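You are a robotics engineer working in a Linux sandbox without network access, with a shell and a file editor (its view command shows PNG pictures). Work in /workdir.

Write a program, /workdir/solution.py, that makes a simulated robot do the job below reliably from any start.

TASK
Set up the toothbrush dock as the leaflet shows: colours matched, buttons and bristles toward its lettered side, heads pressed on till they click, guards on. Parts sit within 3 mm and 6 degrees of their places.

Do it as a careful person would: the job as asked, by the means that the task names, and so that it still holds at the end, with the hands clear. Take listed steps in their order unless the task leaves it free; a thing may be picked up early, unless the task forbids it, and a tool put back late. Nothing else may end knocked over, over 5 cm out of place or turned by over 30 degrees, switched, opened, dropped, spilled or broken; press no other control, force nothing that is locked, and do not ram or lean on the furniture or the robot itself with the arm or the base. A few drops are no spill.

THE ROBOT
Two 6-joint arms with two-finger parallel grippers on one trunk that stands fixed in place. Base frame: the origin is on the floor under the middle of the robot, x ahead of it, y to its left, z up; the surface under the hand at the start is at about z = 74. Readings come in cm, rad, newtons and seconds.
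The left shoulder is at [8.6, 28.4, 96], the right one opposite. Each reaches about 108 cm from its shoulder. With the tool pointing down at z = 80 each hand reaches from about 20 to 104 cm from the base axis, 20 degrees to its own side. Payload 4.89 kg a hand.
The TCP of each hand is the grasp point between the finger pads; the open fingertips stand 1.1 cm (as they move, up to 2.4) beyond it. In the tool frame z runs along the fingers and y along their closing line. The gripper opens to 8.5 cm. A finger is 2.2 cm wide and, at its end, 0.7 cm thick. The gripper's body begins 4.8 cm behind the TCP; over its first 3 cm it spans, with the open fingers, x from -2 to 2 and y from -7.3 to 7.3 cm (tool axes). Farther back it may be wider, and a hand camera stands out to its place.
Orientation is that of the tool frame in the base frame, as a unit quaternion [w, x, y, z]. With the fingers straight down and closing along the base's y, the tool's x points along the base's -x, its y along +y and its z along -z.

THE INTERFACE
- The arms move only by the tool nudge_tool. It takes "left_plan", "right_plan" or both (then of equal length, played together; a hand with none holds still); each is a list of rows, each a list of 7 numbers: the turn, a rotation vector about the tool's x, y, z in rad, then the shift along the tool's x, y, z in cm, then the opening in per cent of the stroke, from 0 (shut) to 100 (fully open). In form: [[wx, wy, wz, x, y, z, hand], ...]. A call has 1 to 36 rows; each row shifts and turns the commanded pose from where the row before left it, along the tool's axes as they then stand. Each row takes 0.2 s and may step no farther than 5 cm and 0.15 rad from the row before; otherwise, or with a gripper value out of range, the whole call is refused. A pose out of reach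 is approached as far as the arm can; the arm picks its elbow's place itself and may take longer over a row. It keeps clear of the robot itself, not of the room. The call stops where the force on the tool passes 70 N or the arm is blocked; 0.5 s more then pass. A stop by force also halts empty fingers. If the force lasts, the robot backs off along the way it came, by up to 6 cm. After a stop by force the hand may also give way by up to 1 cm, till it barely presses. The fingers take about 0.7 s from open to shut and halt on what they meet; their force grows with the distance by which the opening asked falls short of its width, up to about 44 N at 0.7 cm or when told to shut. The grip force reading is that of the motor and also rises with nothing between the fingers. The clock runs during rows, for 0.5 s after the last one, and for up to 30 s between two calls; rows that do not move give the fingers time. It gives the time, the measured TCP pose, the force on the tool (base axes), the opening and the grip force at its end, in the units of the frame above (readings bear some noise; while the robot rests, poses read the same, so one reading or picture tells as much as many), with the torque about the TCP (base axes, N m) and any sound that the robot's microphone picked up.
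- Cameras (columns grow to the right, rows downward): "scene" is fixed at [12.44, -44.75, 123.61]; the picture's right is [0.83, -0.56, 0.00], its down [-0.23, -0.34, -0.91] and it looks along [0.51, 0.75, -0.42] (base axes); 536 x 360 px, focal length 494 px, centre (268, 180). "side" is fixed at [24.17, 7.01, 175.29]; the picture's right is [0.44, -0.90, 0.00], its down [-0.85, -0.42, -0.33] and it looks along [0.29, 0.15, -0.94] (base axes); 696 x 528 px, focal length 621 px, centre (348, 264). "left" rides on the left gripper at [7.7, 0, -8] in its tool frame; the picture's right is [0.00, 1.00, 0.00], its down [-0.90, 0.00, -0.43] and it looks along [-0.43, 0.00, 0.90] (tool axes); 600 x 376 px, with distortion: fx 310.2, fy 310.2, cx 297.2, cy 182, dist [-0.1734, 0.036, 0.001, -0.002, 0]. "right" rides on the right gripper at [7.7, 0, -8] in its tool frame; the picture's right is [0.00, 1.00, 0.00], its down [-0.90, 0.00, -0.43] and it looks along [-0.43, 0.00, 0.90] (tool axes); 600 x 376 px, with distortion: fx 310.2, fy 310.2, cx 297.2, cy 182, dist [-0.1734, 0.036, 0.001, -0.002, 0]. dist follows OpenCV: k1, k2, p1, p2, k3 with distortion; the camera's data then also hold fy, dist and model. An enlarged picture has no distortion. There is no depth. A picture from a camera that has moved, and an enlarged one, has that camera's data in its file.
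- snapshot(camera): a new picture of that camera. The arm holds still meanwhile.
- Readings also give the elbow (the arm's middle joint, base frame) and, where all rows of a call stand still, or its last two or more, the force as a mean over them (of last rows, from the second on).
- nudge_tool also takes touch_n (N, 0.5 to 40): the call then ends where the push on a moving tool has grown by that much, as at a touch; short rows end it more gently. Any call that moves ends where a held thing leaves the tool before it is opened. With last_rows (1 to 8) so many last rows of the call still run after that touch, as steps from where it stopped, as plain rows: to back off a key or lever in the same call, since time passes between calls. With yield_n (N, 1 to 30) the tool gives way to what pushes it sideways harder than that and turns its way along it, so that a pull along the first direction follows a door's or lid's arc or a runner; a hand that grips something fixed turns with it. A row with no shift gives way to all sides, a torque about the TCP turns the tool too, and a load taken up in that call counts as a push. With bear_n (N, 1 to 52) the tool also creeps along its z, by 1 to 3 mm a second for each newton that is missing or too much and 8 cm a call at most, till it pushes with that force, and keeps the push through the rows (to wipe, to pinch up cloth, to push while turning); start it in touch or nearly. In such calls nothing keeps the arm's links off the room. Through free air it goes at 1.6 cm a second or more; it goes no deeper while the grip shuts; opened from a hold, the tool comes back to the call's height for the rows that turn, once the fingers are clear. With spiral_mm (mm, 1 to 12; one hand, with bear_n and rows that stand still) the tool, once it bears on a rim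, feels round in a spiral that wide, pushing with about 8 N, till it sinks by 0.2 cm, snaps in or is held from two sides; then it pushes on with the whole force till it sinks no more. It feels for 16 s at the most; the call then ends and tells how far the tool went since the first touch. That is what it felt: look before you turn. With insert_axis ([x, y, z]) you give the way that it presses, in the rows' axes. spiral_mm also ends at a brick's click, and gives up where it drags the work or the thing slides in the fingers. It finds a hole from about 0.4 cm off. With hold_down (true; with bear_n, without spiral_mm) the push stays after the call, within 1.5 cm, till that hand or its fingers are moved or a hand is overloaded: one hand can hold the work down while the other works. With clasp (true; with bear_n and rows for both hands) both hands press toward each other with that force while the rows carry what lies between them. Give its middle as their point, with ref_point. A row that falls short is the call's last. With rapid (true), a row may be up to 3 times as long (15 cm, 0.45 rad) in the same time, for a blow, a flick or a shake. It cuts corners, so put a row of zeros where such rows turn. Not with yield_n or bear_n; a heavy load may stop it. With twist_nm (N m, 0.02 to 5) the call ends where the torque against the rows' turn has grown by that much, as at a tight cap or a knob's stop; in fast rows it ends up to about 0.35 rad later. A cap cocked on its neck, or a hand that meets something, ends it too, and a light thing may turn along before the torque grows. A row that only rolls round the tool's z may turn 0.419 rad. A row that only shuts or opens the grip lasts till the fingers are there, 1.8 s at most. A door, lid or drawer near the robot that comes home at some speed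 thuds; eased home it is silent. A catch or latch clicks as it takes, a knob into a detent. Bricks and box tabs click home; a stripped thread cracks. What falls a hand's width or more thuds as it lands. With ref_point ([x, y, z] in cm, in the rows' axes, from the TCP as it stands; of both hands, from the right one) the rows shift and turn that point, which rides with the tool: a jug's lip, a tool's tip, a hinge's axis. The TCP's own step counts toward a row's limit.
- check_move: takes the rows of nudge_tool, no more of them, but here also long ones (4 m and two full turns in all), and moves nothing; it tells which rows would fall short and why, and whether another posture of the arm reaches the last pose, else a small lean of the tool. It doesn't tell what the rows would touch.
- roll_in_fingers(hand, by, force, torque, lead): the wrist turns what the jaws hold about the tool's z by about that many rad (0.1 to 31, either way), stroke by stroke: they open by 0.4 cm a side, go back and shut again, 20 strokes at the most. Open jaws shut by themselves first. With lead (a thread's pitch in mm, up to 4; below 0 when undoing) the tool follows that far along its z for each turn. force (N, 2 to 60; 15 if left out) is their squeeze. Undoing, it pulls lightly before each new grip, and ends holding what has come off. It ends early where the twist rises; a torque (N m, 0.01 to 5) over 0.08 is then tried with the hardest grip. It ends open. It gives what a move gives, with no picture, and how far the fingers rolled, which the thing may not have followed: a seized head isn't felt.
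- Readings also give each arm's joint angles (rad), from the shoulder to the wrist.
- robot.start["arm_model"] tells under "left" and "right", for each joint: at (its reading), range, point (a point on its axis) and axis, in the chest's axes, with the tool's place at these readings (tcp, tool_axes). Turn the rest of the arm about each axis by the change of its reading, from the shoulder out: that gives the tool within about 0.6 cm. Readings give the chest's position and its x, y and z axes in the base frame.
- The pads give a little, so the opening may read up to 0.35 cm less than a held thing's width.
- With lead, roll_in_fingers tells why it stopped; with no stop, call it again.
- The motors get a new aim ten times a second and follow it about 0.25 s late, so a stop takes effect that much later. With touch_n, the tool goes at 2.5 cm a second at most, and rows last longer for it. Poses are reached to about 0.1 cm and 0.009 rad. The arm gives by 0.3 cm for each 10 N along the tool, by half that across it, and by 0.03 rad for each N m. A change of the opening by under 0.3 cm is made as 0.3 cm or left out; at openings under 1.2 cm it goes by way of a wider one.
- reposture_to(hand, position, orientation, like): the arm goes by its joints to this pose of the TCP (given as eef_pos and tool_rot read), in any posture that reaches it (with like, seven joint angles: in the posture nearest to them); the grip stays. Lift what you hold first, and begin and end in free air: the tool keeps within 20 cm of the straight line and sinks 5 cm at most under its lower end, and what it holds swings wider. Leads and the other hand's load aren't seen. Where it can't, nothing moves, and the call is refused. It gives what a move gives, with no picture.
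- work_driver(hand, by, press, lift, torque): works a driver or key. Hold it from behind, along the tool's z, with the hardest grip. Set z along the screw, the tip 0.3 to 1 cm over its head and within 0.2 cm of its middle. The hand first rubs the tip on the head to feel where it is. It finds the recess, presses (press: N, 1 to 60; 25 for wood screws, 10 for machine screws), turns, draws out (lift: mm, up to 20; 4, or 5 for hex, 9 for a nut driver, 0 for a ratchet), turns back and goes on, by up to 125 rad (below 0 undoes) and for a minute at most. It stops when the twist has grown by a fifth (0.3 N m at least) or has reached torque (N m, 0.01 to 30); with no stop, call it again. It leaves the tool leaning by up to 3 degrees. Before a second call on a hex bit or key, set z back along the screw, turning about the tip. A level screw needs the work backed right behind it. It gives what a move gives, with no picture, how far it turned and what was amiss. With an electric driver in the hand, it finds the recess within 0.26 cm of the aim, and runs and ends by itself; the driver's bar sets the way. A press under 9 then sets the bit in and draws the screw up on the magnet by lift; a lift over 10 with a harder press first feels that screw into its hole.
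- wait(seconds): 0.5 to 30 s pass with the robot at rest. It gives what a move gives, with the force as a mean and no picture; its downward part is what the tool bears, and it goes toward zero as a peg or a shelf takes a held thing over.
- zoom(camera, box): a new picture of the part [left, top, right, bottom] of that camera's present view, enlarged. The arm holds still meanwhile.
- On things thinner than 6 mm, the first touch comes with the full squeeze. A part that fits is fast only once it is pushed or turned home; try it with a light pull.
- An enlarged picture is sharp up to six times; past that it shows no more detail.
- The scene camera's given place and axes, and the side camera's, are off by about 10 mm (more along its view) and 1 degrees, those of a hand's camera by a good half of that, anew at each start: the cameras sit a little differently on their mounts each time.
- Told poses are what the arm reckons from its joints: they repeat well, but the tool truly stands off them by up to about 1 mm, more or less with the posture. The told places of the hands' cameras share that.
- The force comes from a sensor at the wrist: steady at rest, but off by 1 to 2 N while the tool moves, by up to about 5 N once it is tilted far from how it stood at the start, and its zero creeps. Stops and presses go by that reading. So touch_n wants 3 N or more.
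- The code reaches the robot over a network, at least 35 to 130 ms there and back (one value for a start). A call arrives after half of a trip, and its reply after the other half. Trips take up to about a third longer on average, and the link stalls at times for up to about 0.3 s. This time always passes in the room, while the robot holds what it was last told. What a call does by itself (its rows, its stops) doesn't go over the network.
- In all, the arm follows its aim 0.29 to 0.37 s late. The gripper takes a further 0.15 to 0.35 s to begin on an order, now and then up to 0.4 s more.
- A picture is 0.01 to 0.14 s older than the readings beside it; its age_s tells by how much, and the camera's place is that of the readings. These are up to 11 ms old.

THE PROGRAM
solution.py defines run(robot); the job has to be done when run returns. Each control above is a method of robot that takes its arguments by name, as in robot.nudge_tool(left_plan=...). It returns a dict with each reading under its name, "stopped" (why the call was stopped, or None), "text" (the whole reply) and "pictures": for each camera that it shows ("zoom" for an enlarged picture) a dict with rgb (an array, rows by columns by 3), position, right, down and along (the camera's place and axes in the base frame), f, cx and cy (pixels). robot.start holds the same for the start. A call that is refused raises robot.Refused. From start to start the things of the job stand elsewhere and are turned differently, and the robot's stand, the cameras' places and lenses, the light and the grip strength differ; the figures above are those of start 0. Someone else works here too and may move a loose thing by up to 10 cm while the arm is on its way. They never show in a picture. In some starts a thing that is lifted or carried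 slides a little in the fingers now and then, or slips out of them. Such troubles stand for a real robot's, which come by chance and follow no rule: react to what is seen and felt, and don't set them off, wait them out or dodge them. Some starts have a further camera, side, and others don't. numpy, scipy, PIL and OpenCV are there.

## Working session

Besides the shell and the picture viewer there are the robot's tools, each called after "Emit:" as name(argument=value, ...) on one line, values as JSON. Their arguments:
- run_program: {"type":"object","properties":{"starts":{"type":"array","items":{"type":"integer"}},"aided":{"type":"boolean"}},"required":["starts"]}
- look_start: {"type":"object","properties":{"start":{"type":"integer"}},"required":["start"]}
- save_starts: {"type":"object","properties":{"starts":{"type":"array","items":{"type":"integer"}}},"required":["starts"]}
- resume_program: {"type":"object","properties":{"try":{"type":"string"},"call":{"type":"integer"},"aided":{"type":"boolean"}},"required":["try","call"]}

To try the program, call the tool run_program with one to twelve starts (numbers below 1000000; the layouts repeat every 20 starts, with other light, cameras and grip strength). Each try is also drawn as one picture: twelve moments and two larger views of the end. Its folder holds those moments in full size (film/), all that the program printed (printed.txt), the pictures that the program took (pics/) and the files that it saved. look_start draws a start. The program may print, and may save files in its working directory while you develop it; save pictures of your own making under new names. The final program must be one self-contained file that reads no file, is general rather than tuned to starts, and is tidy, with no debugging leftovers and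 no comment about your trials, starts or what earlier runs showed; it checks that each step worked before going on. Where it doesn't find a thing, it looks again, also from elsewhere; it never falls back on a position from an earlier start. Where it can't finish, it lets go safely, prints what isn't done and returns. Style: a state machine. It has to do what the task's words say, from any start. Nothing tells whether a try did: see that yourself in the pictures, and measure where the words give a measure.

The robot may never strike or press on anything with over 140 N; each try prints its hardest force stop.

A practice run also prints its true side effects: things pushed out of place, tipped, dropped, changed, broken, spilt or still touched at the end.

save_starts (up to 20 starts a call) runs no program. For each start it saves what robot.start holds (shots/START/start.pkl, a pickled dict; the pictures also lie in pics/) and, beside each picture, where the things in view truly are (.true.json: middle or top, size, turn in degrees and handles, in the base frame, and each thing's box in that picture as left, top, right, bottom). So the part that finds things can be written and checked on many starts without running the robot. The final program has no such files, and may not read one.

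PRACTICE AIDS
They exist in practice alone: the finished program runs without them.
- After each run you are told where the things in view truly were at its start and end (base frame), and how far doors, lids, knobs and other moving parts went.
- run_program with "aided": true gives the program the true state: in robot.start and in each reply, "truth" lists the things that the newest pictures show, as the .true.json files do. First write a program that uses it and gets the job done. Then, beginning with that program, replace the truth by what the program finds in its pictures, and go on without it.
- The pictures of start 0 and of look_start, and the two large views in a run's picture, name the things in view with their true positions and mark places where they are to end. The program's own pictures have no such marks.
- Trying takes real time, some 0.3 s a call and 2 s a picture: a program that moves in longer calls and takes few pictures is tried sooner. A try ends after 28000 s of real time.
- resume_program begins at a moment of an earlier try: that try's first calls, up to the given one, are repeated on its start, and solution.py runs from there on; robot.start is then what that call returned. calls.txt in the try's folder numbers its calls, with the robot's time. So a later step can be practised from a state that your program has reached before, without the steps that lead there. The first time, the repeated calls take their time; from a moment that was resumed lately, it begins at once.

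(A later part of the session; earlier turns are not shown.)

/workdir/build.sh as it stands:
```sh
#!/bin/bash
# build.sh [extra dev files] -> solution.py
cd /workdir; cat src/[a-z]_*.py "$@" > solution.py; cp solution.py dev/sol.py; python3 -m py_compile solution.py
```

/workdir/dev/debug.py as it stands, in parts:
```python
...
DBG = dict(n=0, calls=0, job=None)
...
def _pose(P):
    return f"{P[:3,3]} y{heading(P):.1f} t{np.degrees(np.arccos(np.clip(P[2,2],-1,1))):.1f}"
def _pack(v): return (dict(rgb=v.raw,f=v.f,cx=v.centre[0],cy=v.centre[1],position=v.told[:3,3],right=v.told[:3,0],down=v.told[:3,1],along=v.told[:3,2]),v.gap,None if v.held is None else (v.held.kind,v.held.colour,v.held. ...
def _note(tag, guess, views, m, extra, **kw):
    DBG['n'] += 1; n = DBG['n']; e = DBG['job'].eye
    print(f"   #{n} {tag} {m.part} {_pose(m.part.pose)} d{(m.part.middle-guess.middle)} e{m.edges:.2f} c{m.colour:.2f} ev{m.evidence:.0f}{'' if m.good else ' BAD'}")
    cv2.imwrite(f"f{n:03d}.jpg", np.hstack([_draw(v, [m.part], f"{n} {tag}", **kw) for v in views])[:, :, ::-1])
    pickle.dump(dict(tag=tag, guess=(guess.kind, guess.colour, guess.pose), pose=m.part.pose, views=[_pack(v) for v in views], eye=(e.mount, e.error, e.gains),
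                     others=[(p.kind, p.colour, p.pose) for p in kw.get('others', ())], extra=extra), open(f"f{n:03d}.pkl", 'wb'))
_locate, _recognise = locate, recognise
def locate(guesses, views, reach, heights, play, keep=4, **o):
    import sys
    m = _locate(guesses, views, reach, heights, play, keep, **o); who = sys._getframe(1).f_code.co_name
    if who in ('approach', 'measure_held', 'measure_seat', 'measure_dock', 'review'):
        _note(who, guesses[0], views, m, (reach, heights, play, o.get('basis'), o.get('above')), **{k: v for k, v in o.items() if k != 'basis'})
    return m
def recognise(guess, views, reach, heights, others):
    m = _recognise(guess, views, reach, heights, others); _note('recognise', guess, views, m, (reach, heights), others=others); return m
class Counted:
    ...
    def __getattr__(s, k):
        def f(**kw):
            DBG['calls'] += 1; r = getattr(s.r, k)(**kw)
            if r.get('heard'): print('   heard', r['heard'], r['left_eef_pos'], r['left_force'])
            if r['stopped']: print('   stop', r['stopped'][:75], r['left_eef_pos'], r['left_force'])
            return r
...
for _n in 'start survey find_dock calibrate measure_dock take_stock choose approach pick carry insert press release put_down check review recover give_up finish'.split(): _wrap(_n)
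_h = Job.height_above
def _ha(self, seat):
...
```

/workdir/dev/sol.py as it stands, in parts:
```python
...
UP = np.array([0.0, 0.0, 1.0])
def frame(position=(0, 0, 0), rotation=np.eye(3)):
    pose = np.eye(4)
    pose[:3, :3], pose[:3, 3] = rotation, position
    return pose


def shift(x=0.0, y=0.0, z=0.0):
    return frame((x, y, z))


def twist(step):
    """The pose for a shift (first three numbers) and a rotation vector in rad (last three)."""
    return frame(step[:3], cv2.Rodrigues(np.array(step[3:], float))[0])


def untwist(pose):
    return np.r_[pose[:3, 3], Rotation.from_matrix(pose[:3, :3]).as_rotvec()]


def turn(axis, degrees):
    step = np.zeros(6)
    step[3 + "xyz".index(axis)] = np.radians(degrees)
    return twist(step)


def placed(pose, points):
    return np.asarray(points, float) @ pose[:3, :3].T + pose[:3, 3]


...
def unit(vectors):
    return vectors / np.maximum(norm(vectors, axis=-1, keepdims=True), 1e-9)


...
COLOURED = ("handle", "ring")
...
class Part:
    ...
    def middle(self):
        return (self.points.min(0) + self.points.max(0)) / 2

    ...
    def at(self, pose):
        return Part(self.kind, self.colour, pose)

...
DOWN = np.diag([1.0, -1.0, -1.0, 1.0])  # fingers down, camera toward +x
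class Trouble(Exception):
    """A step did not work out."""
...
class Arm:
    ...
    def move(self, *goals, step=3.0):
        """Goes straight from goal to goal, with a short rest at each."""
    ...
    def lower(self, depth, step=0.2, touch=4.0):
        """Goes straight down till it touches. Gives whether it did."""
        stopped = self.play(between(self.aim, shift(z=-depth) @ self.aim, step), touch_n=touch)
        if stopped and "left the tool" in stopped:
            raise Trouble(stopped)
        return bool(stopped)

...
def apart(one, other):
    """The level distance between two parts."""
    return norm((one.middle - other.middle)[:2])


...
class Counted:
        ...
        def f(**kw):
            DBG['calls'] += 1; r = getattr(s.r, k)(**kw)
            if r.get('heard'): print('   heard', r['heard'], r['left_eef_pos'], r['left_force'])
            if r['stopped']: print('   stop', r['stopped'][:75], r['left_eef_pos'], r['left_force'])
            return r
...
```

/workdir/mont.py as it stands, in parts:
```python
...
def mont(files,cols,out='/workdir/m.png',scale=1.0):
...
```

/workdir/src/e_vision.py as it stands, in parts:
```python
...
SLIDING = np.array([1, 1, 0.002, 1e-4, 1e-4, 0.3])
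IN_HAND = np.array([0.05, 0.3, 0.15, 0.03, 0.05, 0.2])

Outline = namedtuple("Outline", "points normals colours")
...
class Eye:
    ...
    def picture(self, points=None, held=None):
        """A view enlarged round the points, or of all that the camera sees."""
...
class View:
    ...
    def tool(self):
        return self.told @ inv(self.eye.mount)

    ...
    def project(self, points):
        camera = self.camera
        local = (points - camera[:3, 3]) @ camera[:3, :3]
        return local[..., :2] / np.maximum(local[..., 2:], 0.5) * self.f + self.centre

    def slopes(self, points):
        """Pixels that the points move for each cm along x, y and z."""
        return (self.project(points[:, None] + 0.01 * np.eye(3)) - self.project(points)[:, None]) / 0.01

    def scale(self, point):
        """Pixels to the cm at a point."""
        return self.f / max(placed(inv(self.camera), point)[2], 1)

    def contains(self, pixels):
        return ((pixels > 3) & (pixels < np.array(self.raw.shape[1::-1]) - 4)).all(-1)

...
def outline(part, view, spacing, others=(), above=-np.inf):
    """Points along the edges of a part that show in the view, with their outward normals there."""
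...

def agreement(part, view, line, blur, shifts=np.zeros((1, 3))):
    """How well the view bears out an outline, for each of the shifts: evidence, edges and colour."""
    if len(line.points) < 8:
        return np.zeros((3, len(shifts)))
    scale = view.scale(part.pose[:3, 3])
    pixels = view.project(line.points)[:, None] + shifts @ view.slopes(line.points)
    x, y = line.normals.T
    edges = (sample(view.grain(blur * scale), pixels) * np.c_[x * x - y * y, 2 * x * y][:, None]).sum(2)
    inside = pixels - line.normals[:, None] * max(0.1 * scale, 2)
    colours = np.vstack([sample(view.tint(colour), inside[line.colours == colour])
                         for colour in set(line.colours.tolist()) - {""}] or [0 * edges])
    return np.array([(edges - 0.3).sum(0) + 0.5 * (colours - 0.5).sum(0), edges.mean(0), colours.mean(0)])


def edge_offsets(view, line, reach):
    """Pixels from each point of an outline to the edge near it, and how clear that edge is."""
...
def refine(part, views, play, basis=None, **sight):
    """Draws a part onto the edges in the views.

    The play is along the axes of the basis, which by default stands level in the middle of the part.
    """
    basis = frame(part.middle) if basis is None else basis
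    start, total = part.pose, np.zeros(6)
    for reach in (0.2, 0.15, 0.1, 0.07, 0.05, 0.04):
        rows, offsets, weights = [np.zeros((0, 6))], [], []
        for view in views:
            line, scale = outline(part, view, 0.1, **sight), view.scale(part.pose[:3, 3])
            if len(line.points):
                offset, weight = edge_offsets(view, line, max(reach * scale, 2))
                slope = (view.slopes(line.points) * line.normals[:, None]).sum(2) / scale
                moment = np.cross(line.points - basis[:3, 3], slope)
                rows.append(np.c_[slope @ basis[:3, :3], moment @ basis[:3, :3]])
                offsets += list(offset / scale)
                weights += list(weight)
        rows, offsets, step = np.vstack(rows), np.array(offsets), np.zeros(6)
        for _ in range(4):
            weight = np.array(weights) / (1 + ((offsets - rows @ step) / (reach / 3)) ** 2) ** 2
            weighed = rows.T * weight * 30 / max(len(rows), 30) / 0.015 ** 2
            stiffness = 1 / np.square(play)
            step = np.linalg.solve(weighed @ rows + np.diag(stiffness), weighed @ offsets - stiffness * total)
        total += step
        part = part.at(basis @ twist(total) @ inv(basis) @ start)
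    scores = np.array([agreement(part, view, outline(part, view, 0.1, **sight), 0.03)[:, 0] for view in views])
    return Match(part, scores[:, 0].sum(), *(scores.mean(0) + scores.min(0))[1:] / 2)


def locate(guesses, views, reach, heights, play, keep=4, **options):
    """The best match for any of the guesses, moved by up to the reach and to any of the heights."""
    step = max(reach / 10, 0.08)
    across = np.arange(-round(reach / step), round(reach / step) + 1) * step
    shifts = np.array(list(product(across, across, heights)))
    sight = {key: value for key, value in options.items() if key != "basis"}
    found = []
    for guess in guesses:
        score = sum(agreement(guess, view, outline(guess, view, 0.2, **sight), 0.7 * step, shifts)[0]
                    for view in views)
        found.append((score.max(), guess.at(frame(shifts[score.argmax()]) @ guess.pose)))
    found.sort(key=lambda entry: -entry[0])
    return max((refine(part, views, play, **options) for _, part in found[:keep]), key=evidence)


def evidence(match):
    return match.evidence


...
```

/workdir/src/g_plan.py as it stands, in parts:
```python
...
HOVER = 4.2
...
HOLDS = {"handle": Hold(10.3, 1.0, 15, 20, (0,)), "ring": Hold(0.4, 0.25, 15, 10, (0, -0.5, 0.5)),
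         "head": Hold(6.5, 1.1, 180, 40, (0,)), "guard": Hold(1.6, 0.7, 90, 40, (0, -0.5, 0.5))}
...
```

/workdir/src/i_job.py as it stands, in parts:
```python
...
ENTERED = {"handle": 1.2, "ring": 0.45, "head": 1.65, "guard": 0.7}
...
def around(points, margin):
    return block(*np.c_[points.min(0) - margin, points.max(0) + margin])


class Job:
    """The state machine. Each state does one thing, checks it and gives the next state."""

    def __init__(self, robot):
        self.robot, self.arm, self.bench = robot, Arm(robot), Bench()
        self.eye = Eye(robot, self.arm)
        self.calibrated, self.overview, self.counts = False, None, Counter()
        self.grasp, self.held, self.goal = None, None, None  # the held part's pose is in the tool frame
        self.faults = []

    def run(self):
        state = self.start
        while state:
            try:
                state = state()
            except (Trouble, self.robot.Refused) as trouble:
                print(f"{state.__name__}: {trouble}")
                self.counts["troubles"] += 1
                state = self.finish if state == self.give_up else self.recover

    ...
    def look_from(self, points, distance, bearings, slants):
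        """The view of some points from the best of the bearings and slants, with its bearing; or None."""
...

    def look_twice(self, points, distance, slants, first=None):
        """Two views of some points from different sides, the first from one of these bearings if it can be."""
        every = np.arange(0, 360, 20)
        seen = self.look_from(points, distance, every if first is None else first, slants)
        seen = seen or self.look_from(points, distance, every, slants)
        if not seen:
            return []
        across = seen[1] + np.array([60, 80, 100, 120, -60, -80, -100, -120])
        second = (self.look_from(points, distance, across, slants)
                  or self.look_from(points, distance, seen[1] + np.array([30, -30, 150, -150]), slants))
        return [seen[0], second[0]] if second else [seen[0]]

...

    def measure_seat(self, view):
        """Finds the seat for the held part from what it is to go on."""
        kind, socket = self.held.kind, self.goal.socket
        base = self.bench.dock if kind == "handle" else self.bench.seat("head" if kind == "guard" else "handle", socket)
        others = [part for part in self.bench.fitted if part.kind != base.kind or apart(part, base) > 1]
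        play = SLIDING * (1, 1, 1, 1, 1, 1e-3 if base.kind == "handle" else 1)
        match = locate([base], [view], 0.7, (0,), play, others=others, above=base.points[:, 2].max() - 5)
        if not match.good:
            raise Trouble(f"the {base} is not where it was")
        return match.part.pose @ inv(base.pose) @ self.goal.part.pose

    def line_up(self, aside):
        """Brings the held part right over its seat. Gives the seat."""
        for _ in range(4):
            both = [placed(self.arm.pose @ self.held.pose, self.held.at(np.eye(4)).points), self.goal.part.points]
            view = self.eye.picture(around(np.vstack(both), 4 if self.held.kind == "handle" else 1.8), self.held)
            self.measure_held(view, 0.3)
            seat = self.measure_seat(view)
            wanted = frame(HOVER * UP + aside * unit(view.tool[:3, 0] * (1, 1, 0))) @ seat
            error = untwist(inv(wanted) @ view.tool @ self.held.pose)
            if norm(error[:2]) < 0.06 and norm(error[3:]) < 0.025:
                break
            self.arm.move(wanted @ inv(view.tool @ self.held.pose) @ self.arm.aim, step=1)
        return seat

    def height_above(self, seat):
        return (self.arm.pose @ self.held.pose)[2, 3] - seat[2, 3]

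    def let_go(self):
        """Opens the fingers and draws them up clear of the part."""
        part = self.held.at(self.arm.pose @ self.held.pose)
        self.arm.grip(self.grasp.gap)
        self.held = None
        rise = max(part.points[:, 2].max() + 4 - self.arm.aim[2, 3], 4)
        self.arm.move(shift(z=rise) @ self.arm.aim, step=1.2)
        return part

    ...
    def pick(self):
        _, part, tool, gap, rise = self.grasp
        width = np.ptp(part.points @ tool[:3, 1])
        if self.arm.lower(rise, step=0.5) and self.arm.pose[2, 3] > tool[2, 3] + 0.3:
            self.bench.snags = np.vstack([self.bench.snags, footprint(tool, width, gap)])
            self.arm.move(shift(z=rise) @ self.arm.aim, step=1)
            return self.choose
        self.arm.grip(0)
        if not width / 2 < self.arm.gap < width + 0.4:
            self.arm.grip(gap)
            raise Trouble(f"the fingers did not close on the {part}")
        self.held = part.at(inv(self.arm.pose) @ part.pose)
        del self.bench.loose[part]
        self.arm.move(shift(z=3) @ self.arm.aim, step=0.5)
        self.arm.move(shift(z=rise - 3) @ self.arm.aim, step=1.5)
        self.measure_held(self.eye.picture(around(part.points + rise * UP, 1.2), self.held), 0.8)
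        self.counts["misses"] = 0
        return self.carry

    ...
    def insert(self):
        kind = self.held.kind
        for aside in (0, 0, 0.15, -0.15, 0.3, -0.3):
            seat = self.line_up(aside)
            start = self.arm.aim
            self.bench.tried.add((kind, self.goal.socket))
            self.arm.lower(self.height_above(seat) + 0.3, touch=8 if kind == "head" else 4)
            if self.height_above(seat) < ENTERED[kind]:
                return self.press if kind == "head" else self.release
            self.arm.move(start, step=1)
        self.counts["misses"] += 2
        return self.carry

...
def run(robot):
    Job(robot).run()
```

Emit:
run_program(starts=[0])

```text
start 0: the program ran to its end; ended at 834 s after 439 calls; force stops 0; side effects: brush handle blue is still touched; picture: runs/013_start0/film.png
truly, at the start (base frame, cm): toothbrush dock middle [53.1, 22.4, 75.8], turned -3.0 degrees; blue toothbrush handle middle [59.2, 48.6, 82.7], turned -96.0 degrees; blue marker ring middle [46.8, 53.5, 75.0], turned -128.0 degrees; bristle guard middle [60.2, -3.5, 75.7], turned -143.0 degrees; green toothbrush handle middle [60.3, 59.7, 82.7], turned -96.0 degrees; green marker ring middle [56.0, 53.3, 75.0], turned -102.0 degrees; bristle guard middle [51.9, 2.4, 75.7], turned 1.0 degrees; orange toothbrush handle middle [58.6, 43.0, 82.7], turned -96.0 degrees; orange marker ring middle [58.4, 71.8, 74.4], turned -109.0 degrees; bristle guard middle [55.1, -5.6, 75.7], turned -169.0 degrees; purple toothbrush handle middle [59.8, 54.1, 82.7], turned -96.0 degrees; purple marker ring middle [51.5, 52.8, 75.0], turned 138.0 degrees; bristle guard middle [60.1, 2.9, 75.7], turned -58.0 degrees; brush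 head middle [64.5, 3.7, 78.4], turned -89.0 degrees; brush head middle [64.7, -1.7, 78.4], turned -89.0 degrees; brush head middle [64.8, -7.1, 78.4], turned -89.0 degrees
truly, at the end (base frame, cm): toothbrush dock middle [53.1, 22.4, 75.8], turned -3.0 degrees; blue toothbrush handle middle [44.6, 21.4, 105.8], turned -144.0 degrees; blue marker ring middle [46.8, 53.5, 75.0], turned -128.0 degrees; bristle guard middle [60.2, -3.5, 75.7], turned -143.0 degrees; green toothbrush handle middle [60.3, 59.7, 82.7], turned -96.0 degrees; green marker ring middle [56.0, 53.3, 75.0], turned -102.0 degrees; bristle guard middle [51.9, 2.4, 75.7], turned 1.0 degrees; orange toothbrush handle middle [56.1, 22.3, 83.3], turned -4.0 degrees; orange marker ring middle [58.4, 71.8, 74.4], turned -109.0 degrees; bristle guard middle [55.1, -5.6, 75.7], turned -169.0 degrees; purple toothbrush handle middle [59.8, 54.1, 82.7], turned -96.0 degrees; purple marker ring middle [51.5, 52.8, 75.0], turned 138.0 degrees; bristle guard middle [60.1, 2.9, 75.7], turned -58.0 degrees; brush head middle [64.5, 3.7, 78.4], turned -89.0 degrees; brush head middle [64.7, -1.7, 78.4], turned -89.0 degrees; brush head middle [64.8, -7.1, 78.4], turned -89.0 degrees
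er
[346 t665 cpu73] survey
[363 t691 cpu73] find_dock
[363 t691 cpu77] measure_dock
   #66 measure_dock dock [52.96 22.36 77.56] y-93.2 t0.0 d[-0.04  0.11  0.  ] e0.76 c0.77 ev329
[367 t702 cpu77] carry
   to blue [43.97 22.86 75.16] y-93.2 t0.0 cost 0.7
[368 t706 cpu77] insert
   #67 measure_held blue handle [44.46 22.84 79.07] y-99.8 t1.1 d[ 0.45 -0.04 -0.34] e0.25 c0.56 ev-5 BAD
insert: the blue handle is not seen in the fingers
[369 t706 cpu77] recover
[369 t706 cpu77] survey
[386 t729 cpu78] find_dock
[386 t729 cpu82] measure_dock
   #68 measure_dock dock [52.96 22.38 77.56] y-93.2 t0.0 d[-0.04  0.13  0.  ] e0.77 c0.80 ev337
[390 t744 cpu83] carry
   to blue [43.98 22.87 75.16] y-93.2 t0.0 cost 0.7
[391 t748 cpu83] insert
   #69 measure_held blue handle [44.28 22.89 79.07] y-92.2 t0.4 d[ 0.39 -0.02 -0.34] e0.17 c0.54 ev-21 BAD
insert: the blue handle is not seen in the fingers
[392 t748 cpu83] recover
[392 t748 cpu83] survey
[409 t772 cpu83] find_dock
[409 t772 cpu88] measure_dock
   #70 measure_dock dock [52.96 22.37 77.56] y-93.1 t0.0 d[-0.04  0.12  0.  ] e0.76 c0.78 ev329
[413 t786 cpu88] carry
   to blue [43.98 22.85 75.16] y-93.1 t0.0 cost 0.7
[414 t790 cpu88] insert
   #71 measure_held blue handle [44.47 22.79 79.12] y-91.1 t1.0 d[ 0.41 -0.03 -0.26] e0.18 c0.54 ev-20 BAD
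insert: the blue handle is not seen in the fingers
[415 t790 cpu88] recover
[415 t790 cpu88] survey
[432 t816 cpu88] find_dock
[432 t816 cpu93] measure_dock
   #72 measure_dock dock [52.95 22.36 77.56] y-93.2 t0.0 d[-0.05  0.11  0.  ] e0.75 c0.77 ev334
[436 t827 cpu93] carry
   to blue [43.96 22.86 75.16] y-93.2 t0.0 cost 0.7
[437 t831 cpu93] insert
   #73 measure_held blue handle [43.65 23.15 79.66] y-86.2 t0.5 d[-0.13  0.31  0.29] e0.09 c0.52 ev-35 BAD
insert: the blue handle is not seen in the fingers
[438 t831 cpu93] recover
[438 t831 cpu93] give_up
[438 t831 cpu93] finish
Not done: the handle at the blue socket.
Not done: the handle at the green socket.
Not done: the handle at the purple socket.
Not done: the ring at the blue socket.
Not done: the ring at the green socket.
Not done: the ring at the orange socket.
Not done: the ring at the purple socket.
Not done: the head at the blue socket.
Not done: the head at the green socket.
Not done: the head at the orange socket.
Not done: the head at the purple socket.
Not done: the guard at the blue socket.
Not done: the guard at the green socket.
Not done: the guard at the orange socket.
Not done: the guard at the purple socket.
```

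```bash
cd /workdir && head -75 runs/013_start0/printed.txt | cut -c1-200; ls runs/013_start0 | head -20; cat mont.py
```

```text
[0 t0 cpu0] start
[1 t2 cpu0] survey
[18 t25 cpu1] find_dock
[18 t25 cpu6] calibrate
    [ 0.67  0.31  0.15 -0.   -0.   -0.  ] [52.93 22.37 77.56] y-93.2 t0.0
[32 t68 cpu11] take_stock
   #1 recognise blue handle [59.07 48.49 74.55] y175.5 t0.0 d[-0.02  0.24  0.29] e0.80 c0.81 ev248
   #2 recognise green handle [60.18 59.61 74.57] y174.5 t0.0 d[ 0.34 -0.14  0.31] e0.77 c0.96 ev255
   #3 recognise orange handle [58.51 42.94 74.56] y175.0 t0.0 d[-0.09 -0.06  0.3 ] e0.75 c0.90 ev239
   #4 recognise purple handle [59.67 54.06 74.53] y174.2 t0.0 d[0.07 0.31 0.27] e0.78 c0.87 ev251
[48 t115 cpu13] choose
   blue handle cost 1.5 gap 4.2 tool [59.07 48.49 86.25] y-139.5 t0.0 rel [ 0.   0.  11.7]
[48 t115 cpu17] approach
   #5 approach blue handle [59.11 48.54 74.55] y175.4 t0.0 d[0.04 0.05 0.  ] e0.75 c0.71 ev86
[53 t129 cpu17] pick
   #6 measure_held blue handle [59.16 48.48 83.03] y177.8 t0.5 d[ 0.04 -0.02  0.  ] e0.68 c0.61 ev85
   gap 2.68 held [ -0.07   0.08 -11.73] y-42.8 t0.6
[59 t140 cpu17] carry
   to blue [43.94 22.87 75.16] y-93.2 t0.0 cost 0.7
[61 t149 cpu17] insert
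   #7 measure_held blue handle [43.89 22.74 79.22] y-94.9 t0.6 d[-0.02  0.04 -0.08] e0.69 c0.73 ev96
   #8 measure_seat dock [52.93 22.37 77.56] y-93.3 t0.0 d[ 0.   -0.01 -0.  ] e0.96 c1.00 ev338
   #9 measure_held blue handle [43.91 22.91 79.26] y-94.9 t0.2 d[-0.03  0.04 -0.08] e0.69 c0.69 ev93
   #10 measure_seat dock [52.92 22.38 77.56] y-93.3 t0.0 d[-0.    0.01 -0.  ] e0.95 c1.00 ev328
   #11 measure_held blue handle [43.93 22.89 79.46] y-93.0 t0.1 d[ 0.03 -0.05  0.09] e0.69 c0.67 ev92
   #12 measure_seat dock [52.92 22.4  77.56] y-93.2 t0.0 d[-0.    0.02 -0.  ] e0.95 c1.00 ev322
   above 4.32 off [ 0.08 -0.03] held [ -0.03   0.06 -11.8 ] y-45.6 t0.3
   stop stopped in row 24 (left hand): the force on the tool changed by as much as  [44.04, 22.77, 86.87] [-0.2, 0.8, 0.9]
   above -0.10 off [ 0.03 -0.11] held [ -0.03   0.06 -11.8 ] y-45.6 t0.3
[67 t158 cpu17] release
[70 t163 cpu17] check
   #13 recognise blue handle [43.88 22.81 75.17] y43.1 t0.0 d[-0.04 -0.01  0.01] e0.72 c0.88 ev195
[74 t176 cpu18] take_stock
[74 t176 cpu18] choose
   orange handle cost 0.5 gap 4.2 tool [58.51 42.94 86.26] y-170.0 t0.0 rel [ 0.   0.  11.7]
[74 t176 cpu21] approach
   #14 approach orange handle [58.55 42.93 74.56] y174.9 t0.0 d[ 0.04 -0.01  0.  ] e0.76 c0.65 ev86
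[79 t188 cpu21] pick
   #15 measure_held orange handle [58.54 42.91 83.01] y173.9 t0.2 d[-0.01  0.   -0.03] e0.74 c0.76 ev107
   gap 2.68 held [  0.1   -0.02 -11.7 ] y-16.1 t0.2
[85 t199 cpu21] carry
   to orange [55.92 22.21 75.16] y-93.2 t0.0 cost 0.5
[86 t206 cpu21] insert
   #16 measure_held orange handle [55.94 22.2  79.1 ] y-89.5 t0.5 d[ 0.01  0.02 -0.26] e0.73 c0.60 ev91
   #17 measure_seat dock [52.99 22.39 77.56] y-93.2 t0.0 d[ 0.06  0.02 -0.  ] e0.88 c1.00 ev372
   #18 measure_held orange handle [55.92 22.21 79.25] y-93.2 t0.6 d[-0.01  0.09 -0.13] e0.74 c0.60 ev94
   #19 measure_seat dock [52.98 22.4  77.56] y-93.2 t0.0 d[ 0.05  0.02 -0.  ] e0.88 c1.00 ev371
   above 4.12 off [ 0.03 -0.02] held [  0.16  -0.01 -12.08] y-12.5 t0.9
   above -0.20 off [0.09 0.03] held [  0.16  -0.01 -12.08] y-12.5 t0.9
[90 t213 cpu22] release
[93 t218 cpu22] check
   #20 recognise orange handle [55.98 22.27 75.14] y-92.3 t0.0 d[ 0.05  0.06 -0.02] e0.74 c0.80 ev200
[97 t230 cpu22] take_stock
[97 t230 cpu22] choose
   blue handle cost 1.0 gap 4.2 tool [43.88 22.81 86.87] y73.1 t0.0 rel [-0.  -0.  11.7]
[97 t230 cpu25] approach
   #21 approach blue handle [43.88 22.8  75.17] y43.2 t0.0 d[-0.   -0.01  0.  ] e0.68 c0.58 ev67
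[102 t240 cpu25] pick
   #22 measure_held blue handle [43.72 22.2  83.39] y45.9 t1.6 d[-0.03 -0.38 -0.3 ] e0.60 c0.60 ev64
   gap 2.64 held [ -0.79  -0.03 -11.98] y-27.4 t2.1
[108 t251 cpu25] carry
   to blue [43.94 22.87 75.16] y-93.2 t0.0 cost 0.7
[109 t259 cpu25] insert
   #23 measure_held blue handle [43.9  22.88 79.29] y-94.0 t0.3 d[ 0.01 -0.03  0.03] e0.55 c0.59 ev54
   #24 measure_seat dock [52.92 22.38 77.56] y-93.4 t0.0 d[-0.01  0.   -0.  ] e0.95 c1.00 ev353
   above 4.14 off [ 0.07 -0.03] held [ -0.75  -0.03 -11.95] y-28.4 t1.9
   stop stopped in row 13 (left hand): the force on the tool changed by as much as  [44.09, 22.53, 89.26] [-0.6, 1.1, 0.9]
   above 2.13 off [ 0.07 -0.07] held [ -0.75  -0.03 -11.95] y-28.4 t1.9
   #25 measure_held blue handle [43.92 22.8  79.37] y-92.2 t0.5 d[ 0.   -0.01 -0.01] e0.53 c0.56 ev47
   #26 measure_seat dock [52.96 22.36 77.56] y-93.3 t0.0 d[ 0.04 -0.02 -0.  ] e0.95 c1.00 ev351
   #27 measure_held blue handle [43.79 23.22 79.12] y-88.6 t0.1 d[-0.16  0.31 -0.22] e0.50 c0.61 ev48
   #28 measure_seat dock [52.94 22.4  77.56] y-93.3 t0.0 d[ 0.02  0.02 -0.  ] e0.95 c1.00 ev353
   #29 measure_held blue handle [43.83 23.11 79.12] y-91.7 t0.6 d[-0.08  0.31 -0.27] e0.46 c0.59 ev39
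   #30 measure_seat dock [52.91 22.39 77.56] y-93.3 t0.0 d[-0.02  0.02 -0.  ] e0.95 c1.00 ev353
   #31 measure_held blue handle [44.   23.   78.94] y-101.4 t0.3 d[ 0.08  0.19 -0.38] e0.46 c0.72 ev47
calls.txt
f001.jpg
f001.pkl
f002.jpg
f002.pkl
f003.jpg
f003.pkl
f004.jpg
f004.pkl
f005.jpg
f005.pkl
f006.jpg
f006.pkl
f007.jpg
f007.pkl
f008.jpg
f008.pkl
f009.jpg
f009.pkl
f010.jpg
import sys
from PIL import Image, ImageDraw
def mont(files,cols,out='/workdir/m.png',scale=1.0):
    ims=[Image.open(f).convert('RGB') if isinstance(f,str) else Image.fromarray(f) for f in files]
    ims=[i.resize((int(i.width*scale),int(i.height*scale)),Image.LANCZOS) for i in ims]
    w=max(i.width for i in ims);h=max(i.height for i in ims)
    W=Image.new('RGB',(w*cols,h*((len(ims)+cols-1)//cols)))
    for k,i in enumerate(ims):
        W.paste(i,((k%cols)*w,(k//cols)*h))
        if isinstance(files[k],str): ImageDraw.Draw(W).text(((k%cols)*w+2,(k//cols)*h+2),files[k].split('/')[-1],fill=(255,0,255))
    W.save(out)
if __name__=='__main__':
    mont(sys.argv[3:],int(sys.argv[1]),scale=float(sys.argv[2]))
```

```bash
cd /workdir && cat > dev/f.sh <<'E'
#!/bin/bash
# f.sh RUN COLS SCALE n n n
r=$(ls -d /workdir/runs/$1*|head -1); c=$2; s=$3; shift 3; python3 /workdir/mont.py $c $s $(for n in "$@"; do printf "$r/f%03d.jpg " $n; done)
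E
chmod +x dev/f.sh; dev/f.sh 013 3 1 6 7 9 15 16 18 22 23 27 && cp m.png m1.png && dev/f.sh 013 1 1 13 20
```

```text
(no output)
```

View /workdir/m1.png

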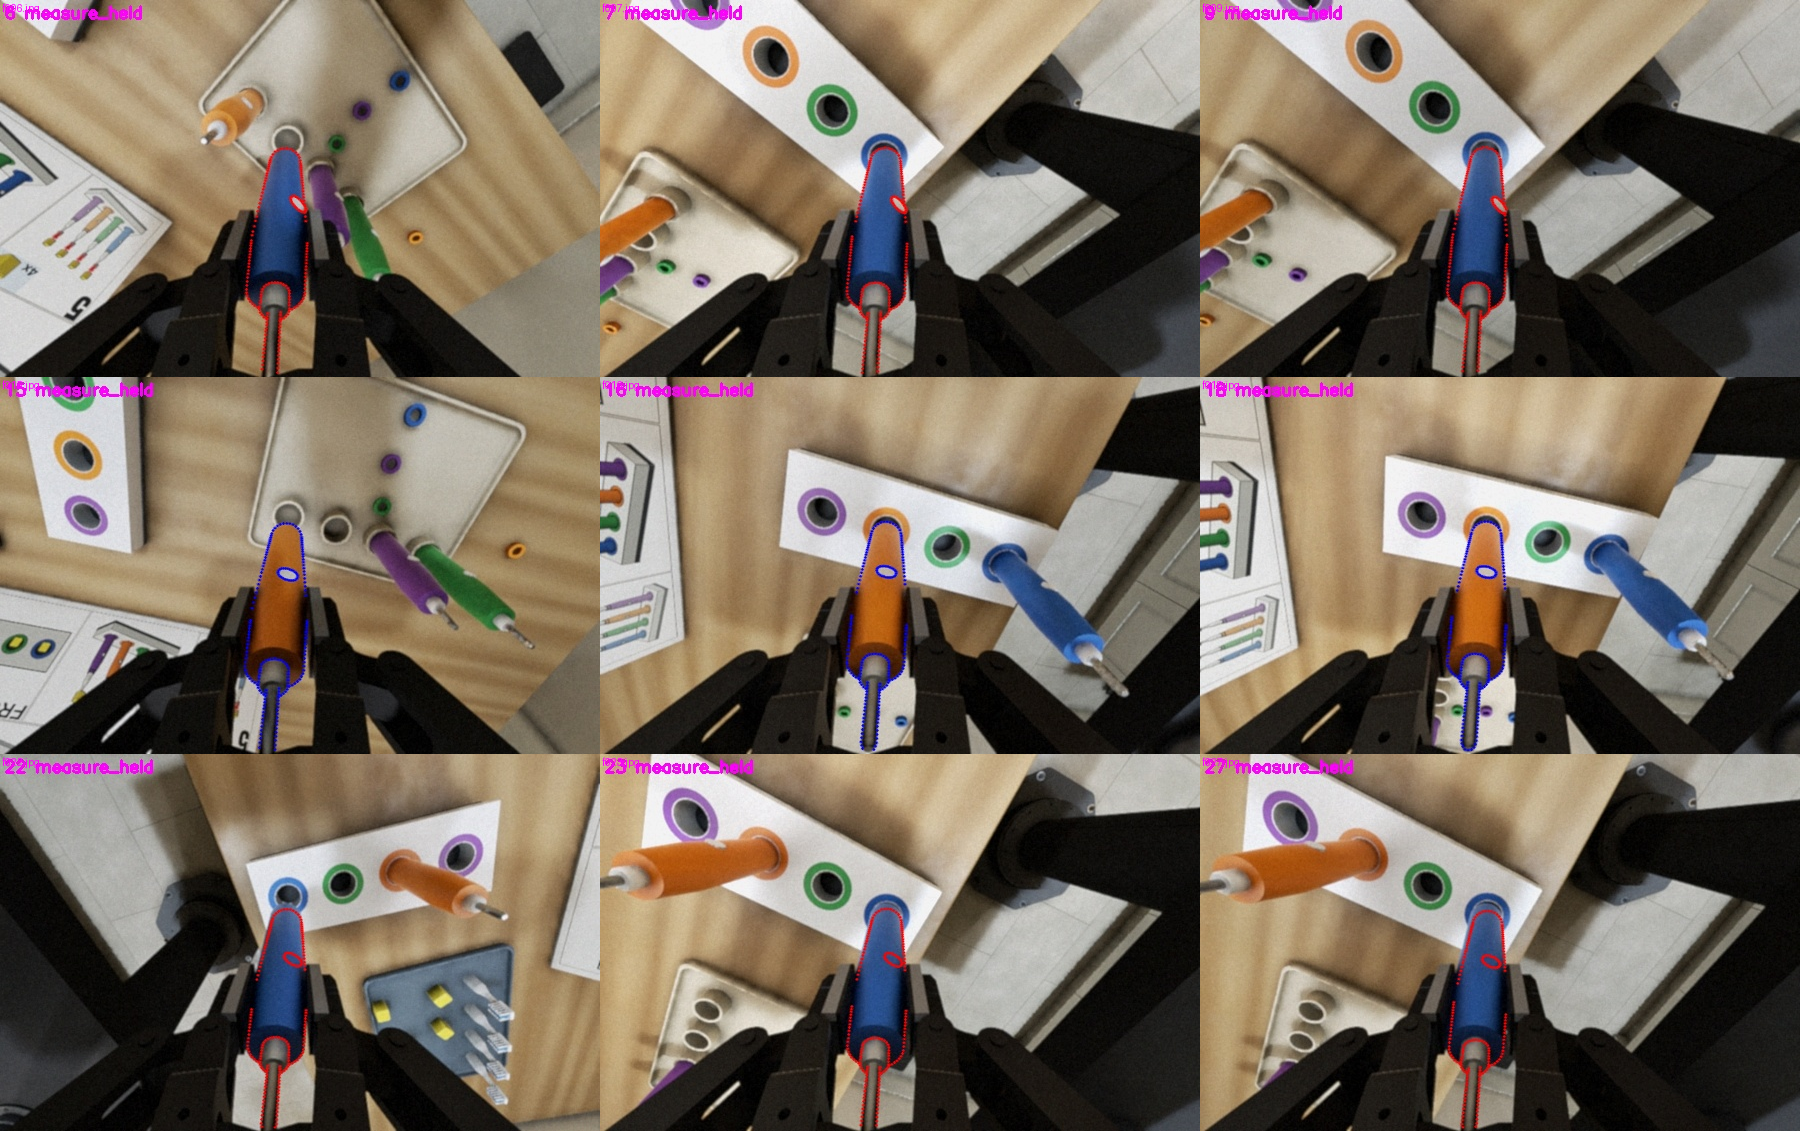

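View /workdir/m.png

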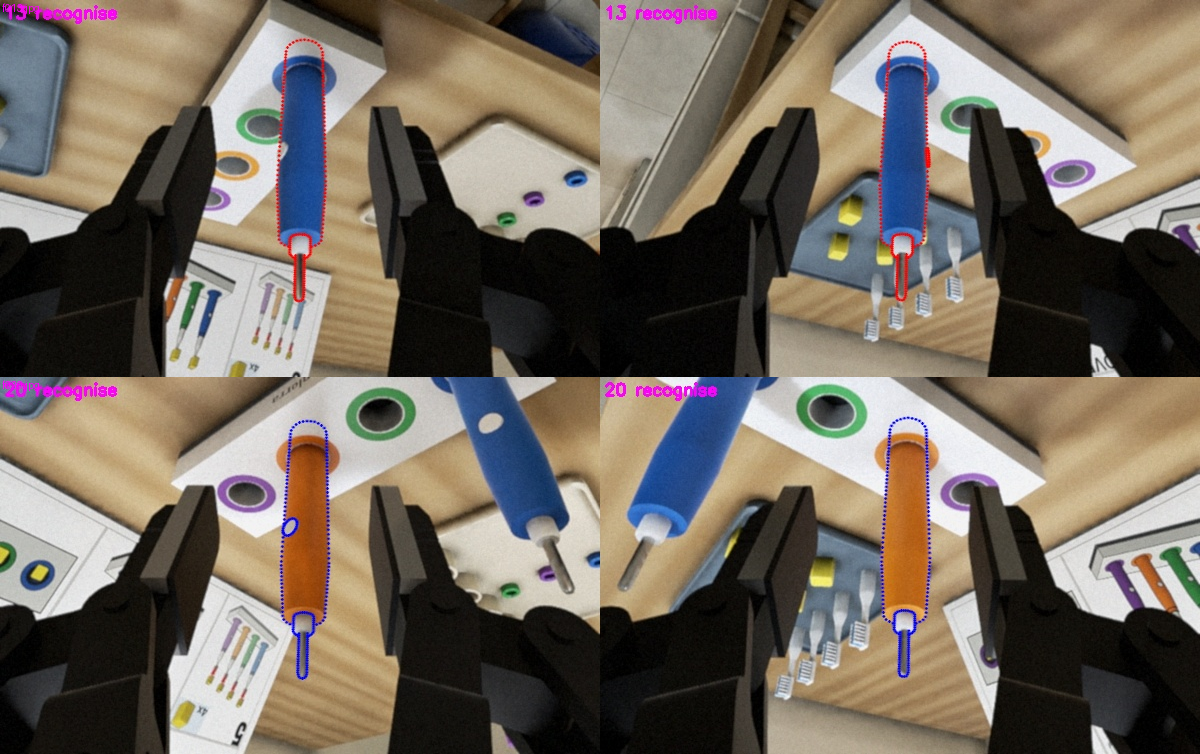

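```bash
cd /workdir && cat > dev/ed.py <<'E'
def sub(f,a,b):
    f='/workdir/'+f; s=open(f).read(); assert s.count(a)==1,(f,a,s.count(a)); open(f,'w').write(s.replace(a,b))
def cut(f,a,b,new):
    f='/workdir/'+f; s=open(f).read(); i=s.index(a); j=s.index(b,i) if b else len(s); open(f,'w').write(s[:i]+new+s[j:])
E
python3 - <<'E'
exec(open('/workdir/dev/ed.py').read())
V='src/e_vision.py'; J='src/i_job.py'
sub(V,'IN_HAND = np.array([0.05, 0.3, 0.15, 0.03, 0.05, 0.2])\n','''HELD_FAST = np.array([0.04, 0.03, 0.05, 0.004, 0.015, 0.006])
HELD_LOOSE = np.array([0.3, 0.5, 0.05, 0.004, 0.2, 0.15])
''')
sub(V,'''    def scale(self, point):
        """Pixels to the cm at a point."""
        return self.f / max(placed(inv(self.camera), point)[2], 1)
''','''    def scale(self, points):
        """Pixels to the cm at the points."""
        camera = self.camera
        return self.f / np.maximum((points - camera[:3, 3]) @ camera[:3, 2], 1)

    def faces(self, part):
        """The cosine of the angle between a part's front and the camera, about the part's axis."""
        return unit(placed(inv(part.pose), self.camera[:3, 3])[:2])[0]
''')
sub(V,'''    scale = view.scale(part.pose[:3, 3])
    pixels = view.project(line.points)[:, None]''','''    scale = np.median(view.scale(line.points))
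    pixels = view.project(line.points)[:, None]''')
sub(V,'def agreement(part, view, line,','def agreement(view, line,')
sub(V,'agreement(part, view, outline','agreement(view, outline')
sub(V,'agreement(guess, view, outline','agreement(view, outline')
sub(V,'''            line, scale = outline(part, view, 0.1, **sight), view.scale(part.pose[:3, 3])
            if len(line.points):
                offset, weight = edge_offsets(view, line, max(reach * scale, 2))
                slope = (view.slopes(line.points) * line.normals[:, None]).sum(2) / scale
''','''            line = outline(part, view, 0.1, **sight)
            if len(line.points):
                scale = view.scale(line.points)
                offset, weight = edge_offsets(view, line, max(reach * np.median(scale), 2))
                slope = (view.slopes(line.points) * line.normals[:, None]).sum(2) / scale[:, None]
''')
cut(V,'def locate(','def evidence(','''def locate(guesses, views, reach, heights, play, basis=None, **sight):
    """The best match for any of the guesses, moved by up to the reach and to any of the heights."""
    step = max(reach / 10, 0.08)
    across = np.arange(-round(reach / step), round(reach / step) + 1) * step
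    shifts = np.array(list(product(across, across, heights))) @ (np.eye(3) if basis is None else basis[:3, :3].T)
    found = []
    for guess in guesses:
        score = sum(agreement(view, outline(guess, view, 0.2, **sight), 0.7 * step, shifts)[0] for view in views)
        found.append((score.max(), guess.at(frame(shifts[score.argmax()]) @ guess.pose)))
    found.sort(key=lambda entry: -entry[0])
    return max((refine(part, views, play, basis, **sight) for _, part in found[:4]), key=evidence)


''')
open('/workdir/'+V,'a').write('''

def squared(held):
    """A part in the tool frame as the closing fingers leave it: midway between them and flat to the pads."""
    place = placed(held.pose, HOLDS[held.kind].height * UP)
    if held.kind in COLOURED:
        closing = unit(held.pose[1, :3] * (1, 1, 0))
    else:
        closing = np.eye(3)[abs(held.pose[1, :3]).argmax()] * np.sign(max(held.pose[1, :3], key=abs))
    swing = twist([0, 0, 0, *np.cross(held.pose[:3, :3] @ closing, (0, 1, 0))])
    held = held.at(frame(place) @ swing @ frame(-place) @ held.pose)
    return held.at(shift(y=-held.middle[1]) @ held.pose)


def in_fingers(held, view):
    """The best match for a part that was held thus in the tool frame, and whether it has slid since."""
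    part = held.at(view.tool @ held.pose)
    axis, closing = part.pose[:3, 2], view.tool[:3, 1]
    across = unit(np.cross(axis, closing))
    basis = frame(placed(part.pose, HOLDS[part.kind].height * UP), np.c_[across, axis, np.cross(across, axis)])
    spin = (1, 1, 1, 1, 1e-3 if part.kind == "ring" else 1, 1)
    fast = refine(part, [view], HELD_FAST * spin, basis)
    spins = range(-60, 61, 15) if part.kind in ("handle", "head") else (0,)
    guesses = [part.at(basis @ turn("z", pitch) @ turn("y", angle) @ inv(basis) @ part.pose)
               for pitch in range(-24, 25, 4) for angle in spins]
    slid = locate(guesses, [view], 1.2, (0,), HELD_LOOSE * spin, basis)
    return (slid, True) if slid.edges > fast.edges + 0.08 and slid.evidence > fast.evidence + 8 else (fast, False)
''')
cut(J,'    def look_twice(','    def measure_seat(','''    def look_twice(self, points, distance, slants):
        """Two views of some points from different sides, or as many as can be had."""
        first = self.look_from(points, distance, range(0, 360, 20), slants)
        if not first:
            return []
        view, bearing = first
        second = (self.look_from(points, distance, bearing + np.r_[60:121:20, -120:-59:20], slants)
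                  or self.look_from(points, distance, bearing + np.r_[30, -30, 150, -150], slants))
        return [view, second[0]] if second else [view]

    def inspect(self, guess, reach, heights):
        """Looks closely for a part about the guess. Gives the part and the views of it, or None."""
        tall = guess.kind == "handle"
        points, distance = around(guess.points, 1.2 if tall else 2.3), 27 if tall else 21
        slants = (45, 38, 55) if tall else (35, 25, 45, 55)
        others = [part for part in [*self.bench.fitted, *self.bench.loose] if apart(part, guess) < 20]
        views = self.look_twice(points, distance, slants)
        for _ in range(4):
            match = views and recognise(guess, views, reach, heights, others)
            if not match or not match.good:
                return None
            part = match.part
            bearings = unseen_side(part, views)
            seen = bearings and self.look_from(points, distance, bearings, (50, 40))
            if not seen:
                break
            views.append(seen[0])
        return part, views

    def measure_held(self, view):
        """Finds how the part lies in the fingers. Gives its pose in the view."""
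        view.held = None
        match, slid = in_fingers(self.held, view)
        if not match.good:
            raise Trouble(f"the {self.held} is not seen in the fingers")
        view.held = self.held.at(inv(view.tool) @ match.part.pose)
        if slid:
            self.held = view.held
        return match.part.pose

''')
cut(J,'    def line_up(','    def let_go(','''    def line_up(self, aside):
        """Brings the held part right over its seat. Gives the pose that the tool has once it is seated."""
        for _ in range(4):
            lower_end = self.held.at(np.eye(4)).points
            lower_end = placed(self.arm.pose @ self.held.pose, lower_end[lower_end[:, 2] < 9.5])
            below = self.goal.part.pose[:3, 3] + [(0, 0, 2.4)] if self.held.kind == "handle" else \\
                self.goal.part.pose[:3, 3] + [(0, 0, -1.5), (0, 0, 2)]
            points = np.vstack([around(lower_end, 0.8), around(below, 3 if self.held.kind == "handle" else 1.8)])
            view = self.eye.picture(points, self.held)
            pose, seat = self.measure_held(view), self.measure_seat(view)
            wanted = frame(HOVER * UP + aside * unit(view.tool[:3, 0] * (1, 1, 0))) @ seat
            error = untwist(inv(wanted) @ pose)
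            if norm(error[:2]) < 0.07 and norm(error[3:]) < 0.025:
                break
            self.arm.move(wanted @ inv(pose) @ self.arm.aim, step=1)
        return seat @ inv(view.held.pose)

''')
sub(J,'''            seat = self.line_up(aside)
            start = self.arm.aim
''','''            seated, start = self.line_up(aside)[2, 3], self.arm.aim
''')
sub(J,'self.arm.lower(self.height_above(seat) + 0.3,','self.arm.lower(self.arm.pose[2, 3] - seated + 0.3,')
sub(J,'if self.height_above(seat) < ENTERED[kind]:','if self.arm.pose[2, 3] - seated < ENTERED[kind]:')
sub(J,'self.held = part.at(inv(self.arm.pose) @ part.pose)','self.held = squared(part.at(inv(self.eye.picture().tool) @ part.pose))')
sub(J,'''        self.measure_held(self.eye.picture(around(part.points + rise * UP, 1.2), self.held), 0.8)
''','')
sub(J,'''

class Job:''','''

def unseen_side(part, views):
    """Bearings from which a part has yet to be seen to know which way it faces; or None."""
    axis = part.pose[:3, 2]
    if abs(axis[2]) < 0.7:
        sides, within = [axis, -axis], 40
    else:
        sides, within = [part.pose[:3, 0]] if part.kind == "handle" else [], 45
    seen = np.array([unit((view.camera[:3, 3] - part.middle)[:2]) for view in views])
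    for side in sides:
        if (seen @ unit(side[:2])).max() < np.cos(np.radians(within)):
            return [np.degrees(np.arctan2(side[1], side[0])) + angle for angle in range(-30, 31, 15)]
    return None


class Job:''')
cut(V,'''
    def faces(''','''
    def contains(''','')
D='dev/debug.py'
sub(D,'keep=4, **o','basis=None, **o'); sub(D,'play, keep, **o','play, basis, **o'); sub(D,"'approach', 'measure_held',","'approach',")
sub(D,"(reach, heights, play, o.get('basis'), o.get('above')), **{k: v for k, v in o.items() if k != 'basis'})","(reach, heights, play, basis, o.get('above')), **o)")
cut(D,'_h = Job.height_above','def run(','''_in = in_fingers
def in_fingers(held, view):
    m, slid = _in(held, view)
    _note('SLID' if slid else 'held', held.at(view.tool @ held.pose), [view], m, held.pose)
    print('       in tool', _pose(DOWN @ inv(view.tool) @ m.part.pose)); return m, slid
_lu = Job.line_up
def _line(self, aside):
    r = _lu(self, aside); print('   seated tool', r[:3, 3]); return r
Job.line_up = _line
''')
sub(D,"ev{m.evidence:.0f}{'' if m.good else ' BAD'}\")","ev{m.evidence:.0f}{'' if m.good else ' BAD'}{_truth(m.part)}\")")
sub(D,"def _note(","""def _truth(p):
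    T = [t for t in DBG.get('truth', []) if p.kind in t['name'].split()[-1]]
    if not T: return ''
    c = p.middle - (0, 0, 1.8) * np.array(p.kind == 'dock'); t = min(T, key=lambda t: norm(np.array(t['centre']) - c))
    return f" | T{np.array(t['centre'])-c} y{t['yaw']-90:.0f} t{t['tilt']}"
def _note(""")
sub(D,"            if r.get('heard')","            if 'truth' in r and r.get('pictures'): DBG['truth'] = r['truth']\n            if r.get('heard')")
E
./build.sh dev/debug.py && echo ok
```

```text
ok
```

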